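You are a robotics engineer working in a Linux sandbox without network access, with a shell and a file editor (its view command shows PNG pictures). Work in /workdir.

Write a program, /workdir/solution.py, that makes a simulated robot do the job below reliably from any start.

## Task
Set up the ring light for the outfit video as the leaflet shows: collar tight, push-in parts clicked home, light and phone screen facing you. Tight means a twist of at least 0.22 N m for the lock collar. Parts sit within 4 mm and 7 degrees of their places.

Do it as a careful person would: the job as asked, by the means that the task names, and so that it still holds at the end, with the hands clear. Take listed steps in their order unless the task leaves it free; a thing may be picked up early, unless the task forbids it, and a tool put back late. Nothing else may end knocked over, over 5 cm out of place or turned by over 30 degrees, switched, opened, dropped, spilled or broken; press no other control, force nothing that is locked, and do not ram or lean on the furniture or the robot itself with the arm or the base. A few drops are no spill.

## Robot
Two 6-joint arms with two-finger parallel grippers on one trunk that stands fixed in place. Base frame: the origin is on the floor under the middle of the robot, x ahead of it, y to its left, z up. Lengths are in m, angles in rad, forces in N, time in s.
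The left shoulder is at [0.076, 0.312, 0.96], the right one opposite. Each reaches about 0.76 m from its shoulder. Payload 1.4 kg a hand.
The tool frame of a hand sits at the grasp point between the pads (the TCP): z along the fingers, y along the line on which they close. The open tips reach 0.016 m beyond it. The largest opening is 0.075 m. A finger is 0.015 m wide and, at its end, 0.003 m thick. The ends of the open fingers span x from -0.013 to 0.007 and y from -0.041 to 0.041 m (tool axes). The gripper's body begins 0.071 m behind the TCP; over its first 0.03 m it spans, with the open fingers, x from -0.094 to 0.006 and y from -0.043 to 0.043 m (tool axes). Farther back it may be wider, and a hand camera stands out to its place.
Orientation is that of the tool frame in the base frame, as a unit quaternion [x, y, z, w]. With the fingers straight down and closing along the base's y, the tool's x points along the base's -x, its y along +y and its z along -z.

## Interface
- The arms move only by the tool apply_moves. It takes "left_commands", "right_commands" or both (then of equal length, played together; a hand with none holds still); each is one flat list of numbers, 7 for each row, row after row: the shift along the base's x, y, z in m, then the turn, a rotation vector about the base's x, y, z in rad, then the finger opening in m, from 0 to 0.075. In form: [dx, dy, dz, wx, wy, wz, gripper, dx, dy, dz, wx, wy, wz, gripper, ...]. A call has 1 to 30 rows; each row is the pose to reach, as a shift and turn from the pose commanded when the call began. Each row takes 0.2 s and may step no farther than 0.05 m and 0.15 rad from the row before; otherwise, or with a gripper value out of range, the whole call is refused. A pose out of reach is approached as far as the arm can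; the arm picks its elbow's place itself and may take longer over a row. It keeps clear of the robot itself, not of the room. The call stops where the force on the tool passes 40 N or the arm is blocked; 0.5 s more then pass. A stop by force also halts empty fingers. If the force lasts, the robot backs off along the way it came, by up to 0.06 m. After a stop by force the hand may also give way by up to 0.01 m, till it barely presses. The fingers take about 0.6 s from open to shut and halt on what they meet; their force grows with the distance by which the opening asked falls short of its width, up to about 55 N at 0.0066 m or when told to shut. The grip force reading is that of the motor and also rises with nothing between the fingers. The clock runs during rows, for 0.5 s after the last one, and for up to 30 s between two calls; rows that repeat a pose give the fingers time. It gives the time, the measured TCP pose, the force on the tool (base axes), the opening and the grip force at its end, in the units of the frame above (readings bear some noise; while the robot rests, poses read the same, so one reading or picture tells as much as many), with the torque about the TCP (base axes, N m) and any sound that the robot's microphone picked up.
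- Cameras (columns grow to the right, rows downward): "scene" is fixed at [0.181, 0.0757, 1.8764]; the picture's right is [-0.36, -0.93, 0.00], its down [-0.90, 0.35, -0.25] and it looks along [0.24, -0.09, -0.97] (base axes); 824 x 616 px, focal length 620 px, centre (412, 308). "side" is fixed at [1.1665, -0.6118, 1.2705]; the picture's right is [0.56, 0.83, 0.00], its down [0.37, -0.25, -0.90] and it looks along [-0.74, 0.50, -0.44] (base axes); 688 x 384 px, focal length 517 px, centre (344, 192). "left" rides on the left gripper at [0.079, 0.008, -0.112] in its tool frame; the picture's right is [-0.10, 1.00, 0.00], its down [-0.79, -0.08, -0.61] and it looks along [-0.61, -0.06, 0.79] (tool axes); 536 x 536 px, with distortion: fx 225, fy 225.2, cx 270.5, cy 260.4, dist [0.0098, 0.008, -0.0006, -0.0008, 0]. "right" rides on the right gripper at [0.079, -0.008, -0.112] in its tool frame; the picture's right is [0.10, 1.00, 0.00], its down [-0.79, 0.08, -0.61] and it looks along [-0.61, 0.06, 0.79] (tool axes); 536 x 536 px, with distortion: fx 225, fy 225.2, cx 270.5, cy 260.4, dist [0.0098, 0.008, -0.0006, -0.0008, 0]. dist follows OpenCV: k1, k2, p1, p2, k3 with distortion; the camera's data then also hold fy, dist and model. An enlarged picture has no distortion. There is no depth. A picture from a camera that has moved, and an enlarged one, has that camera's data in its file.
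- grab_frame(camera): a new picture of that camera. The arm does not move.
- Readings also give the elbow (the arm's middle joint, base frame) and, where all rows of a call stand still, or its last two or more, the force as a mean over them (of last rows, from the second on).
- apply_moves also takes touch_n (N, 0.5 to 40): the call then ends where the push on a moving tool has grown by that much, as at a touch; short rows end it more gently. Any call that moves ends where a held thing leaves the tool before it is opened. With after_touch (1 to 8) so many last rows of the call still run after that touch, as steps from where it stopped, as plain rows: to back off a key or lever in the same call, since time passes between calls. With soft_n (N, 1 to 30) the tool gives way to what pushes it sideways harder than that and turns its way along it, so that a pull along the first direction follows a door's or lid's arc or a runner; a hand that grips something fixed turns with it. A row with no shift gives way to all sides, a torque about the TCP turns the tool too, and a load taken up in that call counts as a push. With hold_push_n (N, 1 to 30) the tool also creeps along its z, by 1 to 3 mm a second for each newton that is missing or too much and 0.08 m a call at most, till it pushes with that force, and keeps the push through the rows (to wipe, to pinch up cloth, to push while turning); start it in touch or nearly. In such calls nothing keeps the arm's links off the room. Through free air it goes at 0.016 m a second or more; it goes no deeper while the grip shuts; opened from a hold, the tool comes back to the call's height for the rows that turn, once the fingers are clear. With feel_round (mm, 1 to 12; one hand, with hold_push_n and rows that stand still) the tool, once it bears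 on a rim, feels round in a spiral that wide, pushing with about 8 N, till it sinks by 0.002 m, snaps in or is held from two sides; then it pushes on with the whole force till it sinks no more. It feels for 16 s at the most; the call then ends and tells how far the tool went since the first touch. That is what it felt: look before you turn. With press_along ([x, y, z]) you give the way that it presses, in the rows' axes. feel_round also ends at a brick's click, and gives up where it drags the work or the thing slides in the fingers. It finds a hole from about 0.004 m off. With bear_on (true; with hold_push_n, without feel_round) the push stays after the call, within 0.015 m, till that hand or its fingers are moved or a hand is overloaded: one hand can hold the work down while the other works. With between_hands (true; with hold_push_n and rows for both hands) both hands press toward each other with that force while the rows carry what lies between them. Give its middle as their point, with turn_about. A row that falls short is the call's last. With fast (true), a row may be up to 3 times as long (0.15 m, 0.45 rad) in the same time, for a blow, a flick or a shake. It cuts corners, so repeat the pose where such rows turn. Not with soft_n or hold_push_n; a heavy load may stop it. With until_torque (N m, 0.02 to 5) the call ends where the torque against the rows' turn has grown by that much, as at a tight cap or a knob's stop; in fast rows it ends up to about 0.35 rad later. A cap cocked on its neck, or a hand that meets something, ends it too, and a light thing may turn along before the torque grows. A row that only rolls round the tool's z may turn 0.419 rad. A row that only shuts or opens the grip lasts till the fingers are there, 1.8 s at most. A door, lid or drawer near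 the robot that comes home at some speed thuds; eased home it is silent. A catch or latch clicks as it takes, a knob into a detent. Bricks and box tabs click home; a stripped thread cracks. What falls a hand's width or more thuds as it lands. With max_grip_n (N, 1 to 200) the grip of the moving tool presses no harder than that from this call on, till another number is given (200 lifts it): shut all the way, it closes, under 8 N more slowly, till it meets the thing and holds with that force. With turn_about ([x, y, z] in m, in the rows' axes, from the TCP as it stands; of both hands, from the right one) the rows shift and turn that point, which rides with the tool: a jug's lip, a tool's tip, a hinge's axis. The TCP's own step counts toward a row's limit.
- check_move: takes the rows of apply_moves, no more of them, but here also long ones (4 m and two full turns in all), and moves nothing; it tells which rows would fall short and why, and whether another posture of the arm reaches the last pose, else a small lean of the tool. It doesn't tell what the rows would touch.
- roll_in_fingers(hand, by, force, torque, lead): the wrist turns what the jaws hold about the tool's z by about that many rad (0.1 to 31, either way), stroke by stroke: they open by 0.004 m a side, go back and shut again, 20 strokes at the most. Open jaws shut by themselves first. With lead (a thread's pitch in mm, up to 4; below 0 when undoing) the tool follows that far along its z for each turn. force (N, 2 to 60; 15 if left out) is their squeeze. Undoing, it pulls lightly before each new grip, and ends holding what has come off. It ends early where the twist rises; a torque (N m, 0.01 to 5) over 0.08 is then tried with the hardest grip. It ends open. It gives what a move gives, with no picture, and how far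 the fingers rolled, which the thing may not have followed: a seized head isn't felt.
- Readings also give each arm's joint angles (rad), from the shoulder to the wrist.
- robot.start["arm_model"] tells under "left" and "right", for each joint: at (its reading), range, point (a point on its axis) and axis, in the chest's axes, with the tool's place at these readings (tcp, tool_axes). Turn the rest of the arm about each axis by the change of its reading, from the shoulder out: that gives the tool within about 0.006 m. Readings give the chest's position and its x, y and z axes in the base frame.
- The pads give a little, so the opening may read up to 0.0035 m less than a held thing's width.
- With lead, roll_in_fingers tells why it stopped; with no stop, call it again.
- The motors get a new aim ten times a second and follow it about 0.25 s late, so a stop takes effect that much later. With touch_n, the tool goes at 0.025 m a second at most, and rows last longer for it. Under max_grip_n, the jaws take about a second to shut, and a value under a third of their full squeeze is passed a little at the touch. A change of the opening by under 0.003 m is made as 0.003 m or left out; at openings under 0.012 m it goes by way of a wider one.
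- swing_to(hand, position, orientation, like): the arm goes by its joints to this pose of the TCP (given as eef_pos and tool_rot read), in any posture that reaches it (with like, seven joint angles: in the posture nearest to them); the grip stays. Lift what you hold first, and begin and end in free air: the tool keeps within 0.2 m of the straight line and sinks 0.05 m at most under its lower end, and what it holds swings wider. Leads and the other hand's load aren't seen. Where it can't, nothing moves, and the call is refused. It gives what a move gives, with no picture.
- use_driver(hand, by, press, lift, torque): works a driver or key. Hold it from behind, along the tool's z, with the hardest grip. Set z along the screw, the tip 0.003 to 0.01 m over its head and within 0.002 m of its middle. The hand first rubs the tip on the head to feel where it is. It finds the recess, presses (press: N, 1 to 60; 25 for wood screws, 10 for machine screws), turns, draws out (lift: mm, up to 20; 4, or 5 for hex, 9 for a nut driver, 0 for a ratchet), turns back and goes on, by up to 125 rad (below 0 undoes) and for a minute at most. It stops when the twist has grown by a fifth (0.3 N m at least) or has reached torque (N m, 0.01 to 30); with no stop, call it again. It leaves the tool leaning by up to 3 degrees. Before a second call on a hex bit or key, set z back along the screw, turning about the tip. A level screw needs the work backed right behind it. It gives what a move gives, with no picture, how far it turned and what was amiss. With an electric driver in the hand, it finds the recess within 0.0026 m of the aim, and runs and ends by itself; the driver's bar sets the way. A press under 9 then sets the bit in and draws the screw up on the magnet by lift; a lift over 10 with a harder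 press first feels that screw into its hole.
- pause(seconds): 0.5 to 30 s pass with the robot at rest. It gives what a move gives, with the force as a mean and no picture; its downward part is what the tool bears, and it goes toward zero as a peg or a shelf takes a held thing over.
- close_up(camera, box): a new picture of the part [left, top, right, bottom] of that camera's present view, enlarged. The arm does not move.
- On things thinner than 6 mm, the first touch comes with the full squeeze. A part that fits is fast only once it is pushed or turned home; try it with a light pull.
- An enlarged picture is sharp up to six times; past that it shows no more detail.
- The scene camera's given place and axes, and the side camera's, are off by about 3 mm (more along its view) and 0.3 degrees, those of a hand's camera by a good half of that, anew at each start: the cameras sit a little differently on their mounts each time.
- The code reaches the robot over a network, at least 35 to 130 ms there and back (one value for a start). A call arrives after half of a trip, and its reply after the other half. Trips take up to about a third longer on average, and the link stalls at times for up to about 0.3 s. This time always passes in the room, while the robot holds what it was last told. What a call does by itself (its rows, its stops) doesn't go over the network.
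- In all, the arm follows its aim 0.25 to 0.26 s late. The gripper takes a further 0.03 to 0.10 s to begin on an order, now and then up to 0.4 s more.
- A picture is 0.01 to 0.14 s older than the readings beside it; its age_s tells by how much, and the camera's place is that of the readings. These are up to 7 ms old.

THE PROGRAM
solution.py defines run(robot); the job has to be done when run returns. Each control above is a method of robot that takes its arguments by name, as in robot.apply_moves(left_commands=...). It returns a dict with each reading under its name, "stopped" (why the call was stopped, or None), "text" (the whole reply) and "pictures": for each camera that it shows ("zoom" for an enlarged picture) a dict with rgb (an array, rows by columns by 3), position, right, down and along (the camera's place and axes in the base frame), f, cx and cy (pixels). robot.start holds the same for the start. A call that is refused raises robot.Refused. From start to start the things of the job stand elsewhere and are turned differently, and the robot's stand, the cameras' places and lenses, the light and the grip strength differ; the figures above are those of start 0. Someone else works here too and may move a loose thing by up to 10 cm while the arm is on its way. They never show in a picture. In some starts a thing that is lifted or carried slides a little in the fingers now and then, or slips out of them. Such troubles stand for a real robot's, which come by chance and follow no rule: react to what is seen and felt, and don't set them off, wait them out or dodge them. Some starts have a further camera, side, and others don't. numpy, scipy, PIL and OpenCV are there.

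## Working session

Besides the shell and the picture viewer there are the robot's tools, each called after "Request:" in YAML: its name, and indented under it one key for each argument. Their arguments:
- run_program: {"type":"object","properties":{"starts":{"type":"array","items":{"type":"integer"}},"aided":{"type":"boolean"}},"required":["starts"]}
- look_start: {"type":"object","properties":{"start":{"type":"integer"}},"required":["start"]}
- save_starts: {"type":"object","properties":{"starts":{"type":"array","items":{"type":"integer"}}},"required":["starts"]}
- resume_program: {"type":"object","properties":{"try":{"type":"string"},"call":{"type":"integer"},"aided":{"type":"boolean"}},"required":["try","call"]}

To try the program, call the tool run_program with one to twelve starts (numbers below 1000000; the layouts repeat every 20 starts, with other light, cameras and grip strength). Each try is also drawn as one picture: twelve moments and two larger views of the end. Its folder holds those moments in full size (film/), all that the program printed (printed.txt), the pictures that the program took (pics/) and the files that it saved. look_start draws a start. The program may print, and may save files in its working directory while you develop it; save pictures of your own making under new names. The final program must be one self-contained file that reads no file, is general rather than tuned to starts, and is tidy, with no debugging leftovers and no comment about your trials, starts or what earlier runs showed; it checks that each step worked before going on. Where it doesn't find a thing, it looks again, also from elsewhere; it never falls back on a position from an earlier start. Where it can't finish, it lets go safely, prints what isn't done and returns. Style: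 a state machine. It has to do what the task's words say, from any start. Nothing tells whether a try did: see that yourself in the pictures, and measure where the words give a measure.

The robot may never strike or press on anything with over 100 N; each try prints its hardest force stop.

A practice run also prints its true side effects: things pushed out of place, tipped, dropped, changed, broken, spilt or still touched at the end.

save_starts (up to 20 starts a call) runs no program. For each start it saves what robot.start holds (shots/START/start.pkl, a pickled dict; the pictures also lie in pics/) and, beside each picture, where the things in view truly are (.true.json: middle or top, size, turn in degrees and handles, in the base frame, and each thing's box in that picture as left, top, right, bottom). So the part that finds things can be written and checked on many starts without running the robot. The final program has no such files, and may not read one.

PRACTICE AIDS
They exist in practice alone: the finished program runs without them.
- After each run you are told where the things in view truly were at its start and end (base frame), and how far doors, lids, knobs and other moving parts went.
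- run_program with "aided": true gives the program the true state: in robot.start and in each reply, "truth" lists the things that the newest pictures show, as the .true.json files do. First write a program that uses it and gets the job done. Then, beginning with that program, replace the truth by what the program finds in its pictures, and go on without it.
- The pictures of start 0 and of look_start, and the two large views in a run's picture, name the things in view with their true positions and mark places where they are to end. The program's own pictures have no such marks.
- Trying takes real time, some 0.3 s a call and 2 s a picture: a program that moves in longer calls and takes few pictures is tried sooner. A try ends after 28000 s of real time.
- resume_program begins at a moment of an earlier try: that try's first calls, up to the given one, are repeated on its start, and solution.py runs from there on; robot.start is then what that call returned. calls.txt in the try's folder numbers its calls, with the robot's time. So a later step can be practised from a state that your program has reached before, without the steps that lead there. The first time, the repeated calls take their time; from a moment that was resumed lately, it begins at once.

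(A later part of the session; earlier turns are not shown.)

```bash
cd /workdir; ls; ls src dev; wc -l src/*
```

```text
dev
pics
runs
shots
solution.py
src
start0
v
dev:
__pycache__
aid.py
armdata.pkl
build.py
det.py
ed.py
fitmodel.py
geo.py
kin.py
l.sh
m.py
models0.py
mont.py
off.py
over.py
probe.py
settle.npz
sol.py
stop.txt
t1.py
t10.py
t11.py
t2.py
t3.py
t4.py
t5.py
t6.py
t7.py
t8.py
t9.py
tones.pkl
x1.py
x2.py
x3.py
x4.py
x5.py
x6.py
x7.py
x8.py

src:
a_math.py
b_shapes.py
c_world.py
d_arm.py
e_scene.py
f_plan.py
g_find.py
h_work.py
i_slide.py
j_screw.py
k_job.py
  166 src/a_math.py
  340 src/b_shapes.py
  320 src/c_world.py
  200 src/d_arm.py
  213 src/e_scene.py
  162 src/f_plan.py
   31 src/g_find.py
  211 src/h_work.py
  159 src/i_slide.py
   88 src/j_screw.py
  100 src/k_job.py
 1990 total
```

```bash
cd /workdir; cat src/a_math.py src/b_shapes.py
```

```text
"""Assemble the ring light stand as its leaflet shows.

Every part has a small solid model. Its edges are fitted to the camera pictures, and one Kalman filter turns the fits
into the places of the parts and the errors of the arms and cameras. A planner picks grips (setting a part down and
taking it anew where one grip will not do), the soft joints are driven with their friction and stiffness allowed for,
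and a state machine goes through the leaflet, checking each step before the next.
"""
import itertools
from dataclasses import dataclass
from functools import cached_property

import cv2
import numpy as np
from scipy.spatial import ConvexHull
from scipy.spatial.transform import Rotation

cv2.setNumThreads(1)

PI = np.pi
MM = 1e-3
UP = np.array([0., 0., 1.])
ORIGIN = np.zeros(3)


class Setback(Exception):
    """A step did not work out; the state machine looks again and retries."""


# ---------------------------------------------------------------------------------------------------------------------
# Poses (4 x 4 matrices, or stacks of them) and twists (shift, then rotation vector)

def norm(v):
    return np.linalg.norm(v, axis=-1)


def unit(v):
    return v / (norm(v)[..., None] + 1e-12)


def cross(a, b):
    return np.stack([a[..., i] * b[..., j] - a[..., j] * b[..., i] for i, j in ((1, 2), (2, 0), (0, 1))], -1)


def skew(v):
    return np.array([[0, -v[2], v[1]], [v[2], 0, -v[0]], [-v[1], v[0], 0]])


def shift(v):
    T = np.zeros(np.shape(v)[:-1] + (4, 4)) + np.eye(4)
    T[..., :3, 3] = v
    return T


def turn(axis, angle):
    T = np.zeros(np.shape(angle) + (4, 4)) + np.eye(4)
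    i, j = (axis + 1) % 3, (axis + 2) % 3
    T[..., i, i] = T[..., j, j] = np.cos(angle)
    T[..., j, i] = np.sin(angle)
    T[..., i, j] = -T[..., j, i]
    return T


def inv(T):
    back = np.zeros_like(T) + np.eye(4)
    back[..., :3, :3] = np.swapaxes(T[..., :3, :3], -1, -2)
    back[..., :3, 3] = -np.einsum('...ij,...j->...i', back[..., :3, :3], T[..., :3, 3])
    return back


def apply(T, points):
    return points @ np.swapaxes(T[..., :3, :3], -1, -2) + (T[:3, 3] if T.ndim == 2 else T[..., None, :3, 3])


def twist(x, about=ORIGIN):
    T = np.eye(4)
    T[:3, :3] = cv2.Rodrigues(np.array(x[3:], float))[0]
    T[:3, 3] = about + x[:3] - T[:3, :3] @ about
    return T


def untwist(T, about=ORIGIN):
    return np.r_[apply(T, about) - about, Rotation.from_matrix(T[:3, :3]).as_rotvec()]


def difference(goal, T):
    """The twist about T's origin that takes T to goal."""
    return untwist(goal @ inv(T), T[:3, 3])


def adjoint(T):
    A = np.zeros((6, 6))
    A[:3, :3] = A[3:, 3:] = T[:3, :3]
    A[:3, 3:] = skew(T[:3, 3]) @ T[:3, :3]
    return A


def raised(T, height):
    return shift(np.multiply.outer(height, UP)) @ T


def upright(up):
    """A rotation that turns this direction of a part upward."""
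    up = np.array(up, float)
    side = unit(cross(up, UP)) if abs(up[2]) < .999 else np.array([1., 0, 0])
    return twist(np.r_[ORIGIN, side * np.arccos(np.clip(up[2], -1, 1))])


def heading(T):
    return np.arctan2(T[..., 1, 0], T[..., 0, 0])


# ---------------------------------------------------------------------------------------------------------------------
# Arm kinematics

JOINT_AXES = (2, 1, 1, 1, 0, 2)
JOINT_PLACES = shift(np.array([[0, 0, 0], [20, 0, 0], [0, 0, 264], [-60, 0, 245], [0, 0, 74], [0, 0, 35.3]]) * MM)
TOOL_PLACE = shift([.044, 0, .131])
LOWEST = np.array([-2.58, -1.535, .035, -1.535, -1.535, -2.059])
HIGHEST = np.array([2.58, 2.059, 3.054, 1.535, 1.535, 2.059])
COMPLIANCE = np.array([.0125, .014, .0132, .105, .105, .1])
DEAD_BAND = np.array([3., 15., 6.5, 6., 7., 5.]) * MM
STICK_SLIP = np.array([1.7, 3.5, 4., 3.5, 2., 2.]) * MM


def link_poses(shoulder, q):
    """Poses of the six links and of the tool."""
    poses = [shoulder]
    for k, axis in enumerate(JOINT_AXES):
        poses.append(poses[-1] @ JOINT_PLACES[k] @ turn(axis, q[..., k]))
    return poses[1:] + [poses[-1] @ TOOL_PLACE]


def joint_twists(shoulder, q):
    """Columns: the tool's twist about the origin for each joint."""
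    links = link_poses(shoulder, q)
    axes = np.stack([T[..., :3, axis] for T, axis in zip(links, JOINT_AXES)], -2)
    places = np.stack([T[..., :3, 3] for T in links[:6]], -2)
    return np.swapaxes(np.concatenate([cross(places, axes), axes], -1), -1, -2)


def joint_angles(shoulder, T):
    """Joint angles that give the tool these poses; past its reach the elbow's angle comes out under its limit."""
    x, z, wrist = (v @ shoulder[:3, :3] for v in (T[..., :3, 0], T[..., :3, 2], T[..., :3, 3] - shoulder[:3, 3]))
    wrist = wrist - .044 * x - .1663 * z
    q1 = np.arctan2(wrist[..., 1], wrist[..., 0])
    c, s = np.cos(q1), np.sin(q1)
    (x_out, x_side), (z_out, z_side) = ((c * v[..., 0] + s * v[..., 1], c * v[..., 1] - s * v[..., 0]) for v in (x, z))
    q5 = -np.arcsin(np.clip(z_side, -1, 1))
    pitch = (np.arctan2(z_out, z[..., 2]) + 1) % (2 * PI) - 1
    c, s = np.cos(pitch), np.sin(pitch)
    q6 = np.arctan2(np.cos(q5) * x_side + np.sin(q5) * (s * x_out + c * x[..., 2]), c * x_out - s * x[..., 2])
    out, up = np.hypot(wrist[..., 0], wrist[..., 1]) - .02 - .074 * s, wrist[..., 2] - .074 * c
    upper, fore = .264, np.hypot(.06, .245)
    cosine = (out ** 2 + up ** 2 - upper ** 2 - fore ** 2) / (2 * upper * fore)
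    bend = np.where(cosine < 1, np.arccos(np.clip(cosine, -1, 1)), -1.)
    q2 = np.arctan2(out, up) - np.arctan2(fore * np.sin(bend), upper + fore * np.cos(bend))
    q3 = bend + np.arctan2(.06, .245)
    return np.stack([q1, q2, q3, pitch - q2 - q3, q5, q6], -1)


def strain(q):
    """Cost of a posture: it grows toward the joints' limits and the stretched elbow, and is endless at them."""
    room = np.minimum(q - LOWEST, HIGHEST - q)
    cost = ((np.maximum(.3 - room, 0) / .2) ** 2).sum(-1) + (np.maximum(1. - q[..., 2], 0) / .25) ** 2
    cost += .1 * q[..., 5] ** 2 + .3 * q[..., 4] ** 4
    return np.where((room.min(-1) > .04) & (q[..., 2] > .42), cost, np.inf)
# ---------------------------------------------------------------------------------------------------------------------
# Solid models (sizes in mm where they are given, in m once built)

class Loft:
    """A round or rounded rectangular section drawn along z; the profile lists (height, inset or None for the axis)."""

    def __init__(self, colour, section, profile, at=(0, 0, 0), tipped=False, crease=52):
        circular = np.isscalar(section)
        half_x, half_y, radius = (section,) * 3 if circular else section
        if circular:
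            steps = 12 if radius > 40 else 7 if radius > 6 else 4
        else:
            steps = 4 if radius > 2.6 else 2 if radius > .9 else 1
        share = np.arange(steps + (not circular)) / steps
        quarter = np.repeat(np.arange(4), len(share))
        angle = (quarter + np.tile(share, 4)) * PI / 2
        signs = np.array([[1, 1], [-1, 1], [-1, -1], [1, -1]])[quarter]
        rings = np.zeros((len(profile), len(angle), 3))
        for ring, (height, inset) in zip(rings, profile):
            ring[:, 2] = height
            if inset is not None:
                corner = max(radius - inset, .15)
                ring[:, :2] = signs * (np.array([half_x, half_y]) - inset - corner)
                ring[:, :2] += corner * np.c_[np.cos(angle), np.sin(angle)]
        self.colour = colour
        self.frame = shift(np.array(at) * MM) @ turn(0, PI / 2 * tipped)
        self.local = rings.reshape(-1, 3) * MM
        self.vertices = V = apply(self.frame, self.local)
        n, m = len(angle), len(profile)
        i, j = np.divmod(np.arange((m - 1) * n), n)
        after = (j + 1) % n
        self.faces = F = np.c_[i * n + j, i * n + after, (i + 1) * n + after, (i + 1) * n + j]
        self.normals = unit(cross(V[F[:, 2]] - V[F[:, 0]], V[F[:, 3]] - V[F[:, 1]]) * 1e6)
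        below = np.where(i > 0, i - 1, m - 2 if profile[0] == profile[-1] else 0) * n + j
        edges = np.r_[F[:, [0, 1]], F[:, [1, 2]]]
        real = norm(V[edges[:, 0]] - V[edges[:, 1]]) > 1e-6
        self.edges = edges[real]
        self.sides = np.r_[np.c_[i * n + j, below], np.c_[i * n + j, i * n + after]][real]
        bend = self.normals[self.sides].prod(1).sum(1)
        self.sharp = (bend < np.cos(np.radians(crease))) & ((np.arange(len(edges)) < len(F))[real] | (radius < 2.6))

    def prism(self):
        """Corners of the eight-sided prism round it."""
        (x, y, high), low = self.local.max(0), self.local[:, 2].min()
        cut = max(x + y - self.local[:, :2].sum(1).max(), 1e-4)
        outline = [(a * u, b * v) for a in (-1, 1) for b in (-1, 1) for u, v in ((x - cut, y), (x, y - cut))]
        return apply(self.frame, np.array([(u, v, z) for u, v in outline for z in (low, high)]))


def surface_points(quads, spacing):
    """Points spread over four-cornered faces, one to a cell of the given size."""
    points = []
    for a, b, c, d in quads:
        u, v = (np.linspace(0, 1, 2 + int(max(norm(e), norm(f)) / spacing)) for e, f in ((b - a, c - d), (d - a, c - b)))
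        u, v = u[:, None, None], v[None, :, None]
        points.append(((1 - v) * (a + u * (b - a)) + v * (d + u * (c - d))).reshape(-1, 3))
    points = np.concatenate(points)
    points = points[np.argsort(-norm(points - points.mean(0)))]
    return points[np.unique(np.round(points / spacing * 1.3), axis=0, return_index=True)[1]]


class Hulls:
    """Convex pieces fixed to one frame, for clearance and for what they hide."""

    def __init__(self, *pieces):
        self.pieces = pieces
        self.corners = np.concatenate(pieces)
        self.low, self.high = self.corners.min(0), self.corners.max(0)
        planes = [np.unique(ConvexHull(piece).equations.round(5) + 0., axis=0) for piece in pieces]
        most = max(map(len, planes))
        self.planes = np.stack([p[np.arange(most) % len(p)] for p in planes], 1).astype('f4')

    def heights(self, points):
        flat = self.planes.reshape(-1, 4)
        return (flat[:, :3] @ points.T.astype('f4') + flat[:, 3:]).reshape(*self.planes.shape[:2], -1)

    def gap(self, T, points, enough):
        """Least distance to the points (below zero inside), up to enough."""
        middle = apply(T, (self.low + self.high) / 2)
        half = abs(T[:3, :3]) @ (self.high - self.low) / 2 + enough
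        for axis in (1, 2, 0):
            points = points[abs(points[:, axis] - middle[axis]) < half[axis]]
        return self.heights(apply(inv(T), points)).max(0).min(initial=enough)

    def hides(self, T, eye, points):
        heights = self.heights(apply(inv(T), np.r_[[eye], points]))
        start, fall = heights[..., :1], heights[..., :1] - heights[..., 1:]
        meets = start / np.where(fall == 0, 1e-9, fall)
        enters = np.where(fall >= 0, meets, 0).max(0).clip(0)
        leaves = np.where(fall < 0, meets, 1).min(0).clip(None, .997)
        return (enters < leaves).any(0)

    @cached_property
    def cloud(self):
        triangles = np.concatenate([piece[ConvexHull(piece).simplices] for piece in self.pieces])
        return surface_points(triangles[:, [0, 1, 2, 2]], .016)


class Shape:
    """Lofts joined into one body."""

    def __init__(self, *lofts):
        self.lofts = lofts
        self.first_vertex = np.cumsum([0] + [len(loft.vertices) for loft in lofts])
        self.first_face = np.cumsum([0] + [len(loft.faces) for loft in lofts])
        self.vertices = np.concatenate([loft.vertices for loft in lofts])
        self.normals = np.concatenate([loft.normals for loft in lofts])
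        self.sharp = np.concatenate([loft.sharp for loft in lofts])
        self.faces = np.concatenate([loft.faces + n for loft, n in zip(lofts, self.first_vertex)])
        self.edges = np.concatenate([loft.edges + n for loft, n in zip(lofts, self.first_vertex)])
        self.sides = np.concatenate([loft.sides + n for loft, n in zip(lofts, self.first_face)])
        self.offsets = (self.normals * self.vertices[self.faces[:, 0]]).sum(1)
        self.low, self.high = self.vertices.min(0), self.vertices.max(0)
        self.middle = (self.low + self.high) / 2
        self.radius = norm(self.vertices - self.middle).max()

    @cached_property
    def hulls(self):
        return Hulls(*[loft.prism() for loft in self.lofts if np.ptp(loft.local[:, 2]) > MM])

    @cached_property
    def cloud(self):
        return surface_points(self.vertices[self.faces], .005 if self.radius < .1 else .007)

    def cast(self, eye, points):
        """For the rays from eye to the points: the share of the way to the first hit (or inf), and the loft hit."""
        rays = points - eye
        first, hit = np.full(len(rays), np.inf), np.full(len(rays), -1)
        depth = self.offsets - self.normals @ eye
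        ways, corners = unit(rays), self.vertices - eye
        for k in range(len(self.lofts)):
            toward = unit(corners[self.first_vertex[k]:self.first_vertex[k + 1]])
            axis = unit(toward.mean(0))
            cone = (toward @ axis).min()
            near = np.flatnonzero(ways @ axis >= (cone - 1e-7 if cone > 0 else -1))
            front = self.first_face[k] + np.flatnonzero(depth[self.first_face[k]:self.first_face[k + 1]] < 0)
            if len(near) and len(front):
                quads = corners[self.faces[front]]
                walls = cross(np.roll(quads, -1, 1), quads)
                ray, face = np.nonzero(np.logical_and.reduce([rays[near] @ walls[:, n].T >= -1e-14 for n in range(4)]))
                ray, face = near[ray], front[face]
                share = depth[face] / np.minimum((rays[ray] * self.normals[face]).sum(1), -1e-12)
                np.minimum.at(first, ray, share)
                hit[ray[share <= first[ray]]] = k
        return first, hit

    def hides(self, T, eye, points):
        back = inv(T)
        return self.cast(apply(back, eye), apply(back, points))[0] < 1 - 2 * MM / norm(points - eye)


def solid(low, high, foot=None, head=None):
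    """Profile of a block, with a chamfer (inset, height) at its foot or head."""
    lower = [(low, foot[0]), (low + foot[1], 0)] if foot else [(low, 0)]
    upper = [(high - head[1], 0), (high, head[0])] if head else [(high, 0)]
    return [(low, None), *lower, *upper, (high, None)]


def tube(low, high, wall, lead=0):
    """Profile of a wall, with a lead-in at its upper inner edge."""
    rim = [(high, wall - lead), (high - 2, wall)] if lead else [(high, wall)]
    return [(low, 0), (high, 0), *rim, (low, wall), (low, 0)]


def box(x, y, z):
    return np.array(list(itertools.product(x, y, z))) * MM


def rod(axis, ends, centre, radius):
    """Corners of an eight-sided rod along a coordinate axis."""
    angles = (np.arange(8) + .5) * PI / 4
    ring = np.array(centre) + radius * 1.05 * np.c_[np.cos(angles), np.sin(angles)]
    return np.concatenate([np.insert(ring, axis, end, 1) for end in ends]) * MM


# ---------------------------------------------------------------------------------------------------------------------
# The robot's own body

BLADE = np.array([(x, y, z) for z, back, thick in ((16.5, -8, 3.2), (-40, -62, 15)) for x in (6, back) for y in (0, thick)])
FINGER = (BLADE * MM, box((-66, 6), (0, 22), (-67, -40)), box((-101, -66), (0, 22), (-67, -47)))
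PALM = (box((-96, 7), (-46, 46), (-91, -67)), rod(2, (-195, -91), (-44, 0), 30), box((-95, -70), (-14, 14), (-115, -91)))
CAMERA_STALK = box((-15, 72), (-12, 12), (-125, -113))
CAMERA_CASE = np.array([(x, y, z) for x, z in ((68, -120), (86, -102), (104, -120), (86, -138)) for y in (-21, 21)]) * MM
LIMBS = {1: Hulls(box((-36, 36), (-38, 38), (30, 295))),
         2: Hulls(box((-92, -28), (-36, 36), (40, 275))),
         3: Hulls(rod(0, (-100, 0), (0, 74), 35), box((-85, 35), (-36, 36), (-30, 45)))}
STAND = Hulls(box((100, 130), (-400, 400), (-110, -66)))
_hands = {}


def hand_hulls(opening, camera=True):
    """The gripper in the tool frame."""
    key = round(opening / MM), camera
    if key not in _hands:
        fingers = [(piece + [0, key[0] * MM / 2, 0]) * [1, side, 1] for piece in FINGER for side in (-1, 1)]
        _hands[key] = Hulls(*fingers, *PALM, *([CAMERA_STALK, CAMERA_CASE] if camera else []))
    return _hands[key]


# ---------------------------------------------------------------------------------------------------------------------
# The parts. Each has its origin under its middle and its front toward -y, as it stands in the finished stand.

OPEN = .075
X, Y, Z = (1, 0, 0), (0, 1, 0), (0, 0, 1)
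FINGERTIP = np.array([-.001, 0, .015])


@dataclass
class Hold:
    """Grips on one spot of a part, at any pitch, that close along a direction (None: along any radius)."""
    closing: tuple
    spot: tuple
    width: float
    cost: float = 0.
    pad: float = -1.


@dataclass(eq=False)
class Kind:
    shape: Shape
    turns: int = 1
    holds: tuple = ()
    rests: tuple = ((0, 0, 1),)
    mass: float = .03
    squeeze: float = 200.
    squash: float = 0.
    loose: bool = True
    thin: bool = False

    @cached_property
    def symmetries(self):
        return turn(2, np.arange(self.turns) * 2 * PI / self.turns)

    @property
    def round(self):
        return self.turns > 4

    @cached_property
    def grips(self):
        """Tool poses in the part's frame that the part itself leaves free, with their widths and costs."""
        found = []
        pitches = turn(1, np.radians(np.arange(0, 360, 10)))
        for hold in self.holds:
            width = hold.width * MM
            hand = hand_hulls(min(width + .014, OPEN))
            needed = min(.004, (OPEN - width) / 2 - .001)
            ways = [hold.closing, np.negative(hold.closing)] if hold.closing else turn(2, np.arange(24) * PI / 12)[:, :3, 0]
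            for way, pitch, (depth, cost) in itertools.product(ways, pitches, GRIP_DEPTHS):
                T = shift(np.array(hold.spot) * MM) @ inv(upright(way)) @ turn(0, PI / 2) @ pitch
                T = T @ shift([-hold.pad * MM, 0, -depth])
                if hand.gap(T, self.shape.cloud, .005) > needed:
                    found.append((T, width, hold.cost + cost))
        return tuple(map(np.array, zip(*found)))


def band_hold(bearing, slant):
    """A grip on the ring's band, so far round from its top, that is slanted from its rims toward its faces."""
    outward = np.array([np.sin(bearing), 0, np.cos(bearing)])
    closing = outward * np.cos(slant) + [0, np.sin(slant), 0]
    return Hold(tuple(closing), 68 * outward + [0, -1, 103], 25 * np.cos(slant) + 18 * np.sin(slant), 1 + 2 * abs(bearing), -4.)


GRIP_DEPTHS = ((.001, 0.), (.006, .15), (.0105, .6))
SIDES = ((1, 0, 0), (-1, 0, 0), (0, 1, 0), (0, -1, 0))
FLAT = ((0, 0, 1), (0, 0, -1))
POST = (0, 45, 0)
BAYS = ((-92, -36, 0), (-24, -36, 0))
PIN = (42, -36, 0)
DOCK = (98, -36, 0)
SOCKET = 135.6

BASE = Kind(Shape(
    Loft('white', (130, 75, 12), solid(0, 15, head=(2.5, 3))),
    *[Loft('black', (23.6, 28.6, 3), tube(15, 25, 2.9, 1.8), bay) for bay in BAYS],
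    *[Loft('gold', (2, 8, .2), solid(15, 15.3), np.add(bay, (x, 0, 0))) for bay in BAYS for x in (-8, 8)],
    Loft('steel', 2.8, solid(15, 27), PIN),
    Loft('black', (19.6, 10.6, 5), tube(15, 30.6, 2.9, 1.8), DOCK),
    Loft('copper', (13, 13, 2), [(15, None), (15, -4.3), (25, 0), (73.2, 0), (73.2, None)], POST),
    Loft('copper', (9.25, 9.25, .5), solid(73.2, 85, head=(1.8, 3)), POST),
    Loft('steel', 7.5, solid(85, 109), POST),
    Loft('steel', (4.6, 4.6, .5), solid(109, 129, head=(1.5, 3)), POST)),
    holds=(Hold(X, (0, 45, 55), 29), Hold(Y, (0, 45, 55), 29)), mass=0.)
BATTERY = Kind(Shape(
    Loft('blue', (20, 25, 2), solid(0, 25.3, (1.5, 2), (1.5, 2.3))),
    Loft('white', (12, 17, .2), tube(25.3, 25.4, 1.27)),
    Loft('white', (7.3, 2.85, .2), solid(25.3, 25.4))),
    2, (Hold(X, (0, 0, 18), 40), Hold(Y, (0, 0, 18), 50), Hold(X, (0, 0, 12), 40, .5), Hold(Y, (0, 0, 12), 50, .5)),
    FLAT + SIDES)
REMOTE = Kind(Shape(
    Loft('yellow', (16, 7, 3.3), solid(0, 52, (1.7, 1.9), (2.1, 4.1))),
    Loft('black', 8, solid(7, 7.5), (0, 0, 34), tipped=True)),
    1, (Hold(X, (0, 0, 38), 32), Hold(X, (0, 0, 26), 32, .3), Hold(X, (0, 0, 12), 32, 1), Hold(Z, (0, 0, 26), 52, 1)),
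    FLAT + SIDES)
KNOB = Kind(Shape(
    Loft('copper', 13, [(12, None), (12, 10), (0, 10), (0, 0), (14.9, 0), (19, .94), (19, None)])),
    24, (Hold(None, (0, 0, 10), 26), Hold(None, (0, 0, 15), 26, .8), Hold(Z, (0, 0, 9.5), 19, 1)), FLAT + SIDES[:1])
COLLAR = Kind(Shape(
    Loft('copper', 19, [(0, 10.7), (0, 1), (1, 0), (15, 0), (16, 1), (16, 10.7), (0, 10.7)], crease=40)),
    24, (Hold(None, (0, 0, 9), 38), Hold(None, (0, 0, 13), 38, .8), Hold(Z, (0, 0, 8), 16, 1)), FLAT + SIDES[:1])
MICROPHONE = Kind(Shape(
    Loft('steel', 4, solid(0, 14.2, (1.4, 2))),
    Loft('grey', 11, solid(14.2, 46, (2, 2))),
    Loft('grey', 10, solid(46, 78, head=(3.1, 4.9)))),
    24, (Hold(None, (0, 0, 36), 22), Hold(None, (0, 0, 60), 20, .3)), SIDES[:1])
WINDSHIELD = Kind(Shape(
    Loft('red', 18, [(32, None), (32, 7), (3, 7), (0, 5.1), (0, 2.1), (3, 0), (30.3, 0), (38.2, 2), (44, 9.4), (44, None)])),
    24, (Hold(None, (0, 0, 22), 36),), FLAT[:1] + SIDES[:1], .005, 30., .006)
CROSSBAR = Kind(Shape(
    Loft('dark', (16, 16, 6), tube(0, 11.4, 6)),
    *[Loft('dark', (67.5, 13.46, 1), solid(0, 11.4), (x, 0, 0)) for x in (-83.5, 83.5)],
    Loft('copper', (11.27, 11.27, 4.5), tube(11.4, 26, 4.7, 1.8), (-SOCKET, 0, 0)),
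    Loft('steel', 10.27, tube(11.4, 26, 6, 1.8), (SOCKET, 0, 0))),
    1, (Hold(Y, (0, 0, 6), 32), Hold(Y, (-30, 0, 6), 27, 2), Hold(Y, (30, 0, 6), 27, 2)), FLAT + SIDES[2:], .1)
CRADLE = Kind(Shape(
    Loft('white', (6, 6, .5), solid(0, 15.3, (1.2, 2))),
    Loft('white', (39.8, 8.6, 1), solid(15.3, 17.6)),
    Loft('white', (39.9, 8.7, 4), tube(17.6, 40.4, 3.6, 1.9)),
    Loft('white', (13.84, 1.67, 1), solid(40.4, 78), (0, 7.47, 0))),
    1, (Hold(Y, (0, 0, 30), 17.4), Hold(X, (0, 7.47, 58), 27.7, 1)), SIDES[2:], loose=False)
RING = Kind(Shape(
    Loft('black', 80, [(-8.15, 25), (-8.15, 0), (5.23, 0), (5.23, 25), (-8.15, 25)], (0, 0, 103), tipped=True),
    Loft('white', 80, [(5.23, 25), (5.23, 0), (10.44, 2), (10.44, 23), (5.23, 25)], (0, 0, 103), tipped=True),
    Loft('black', (9, 9, 3), tube(0, 17, 3.7)),
    Loft('black', (11, 9, 1), solid(17, 26))),
    1, (Hold(Y, (0, -1, 170.5), 18.6), *[band_hold(*np.radians(angles)) for angles in itertools.product(
        (0, -25, 25, -55, 55, -90, 90), (0, 30, 42, 54))]), SIDES[2:], .1, loose=False)
PHONE = Kind(Shape(
    Loft('pink', (35, 4, 2.5), solid(0, 142, (1.5, 2), (1.5, 3))),
    Loft('black', (33.1, 67.1, .3), solid(4, 4.2), (0, 0, 71.1), tipped=True)),
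    1, (Hold(Y, (0, 0, 122), 8), Hold(X, (0, 0, 115), 70, 7), Hold(X, (0, 0, 71), 70, 7)), SIDES[2:], .15, loose=False,
    thin=True)

BOARD_HEIGHT = .009
BOARD = Kind(Shape(
    Loft('wood', (440, 165, .5), tube(-9, 1, 5)),
    Loft('wood', (42, 11, 4), tube(0, 12, 4), (-345, -20, 0)),
    Loft('wood', (11.5, 11.5, 4), tube(0, 12, 4), (-215, -20, 0)),
    *[Loft('wood', (6, 25, .5), solid(0, 6), (x, -120, 0)) for x in (-360, -180)],
    Loft('wood', 12, tube(0, 13, 6.5), (220, 76, 0)),
    Loft('wood', (21.5, 12, 4), tube(0, 12, 4), (370, -22, 0))), loose=False)
```

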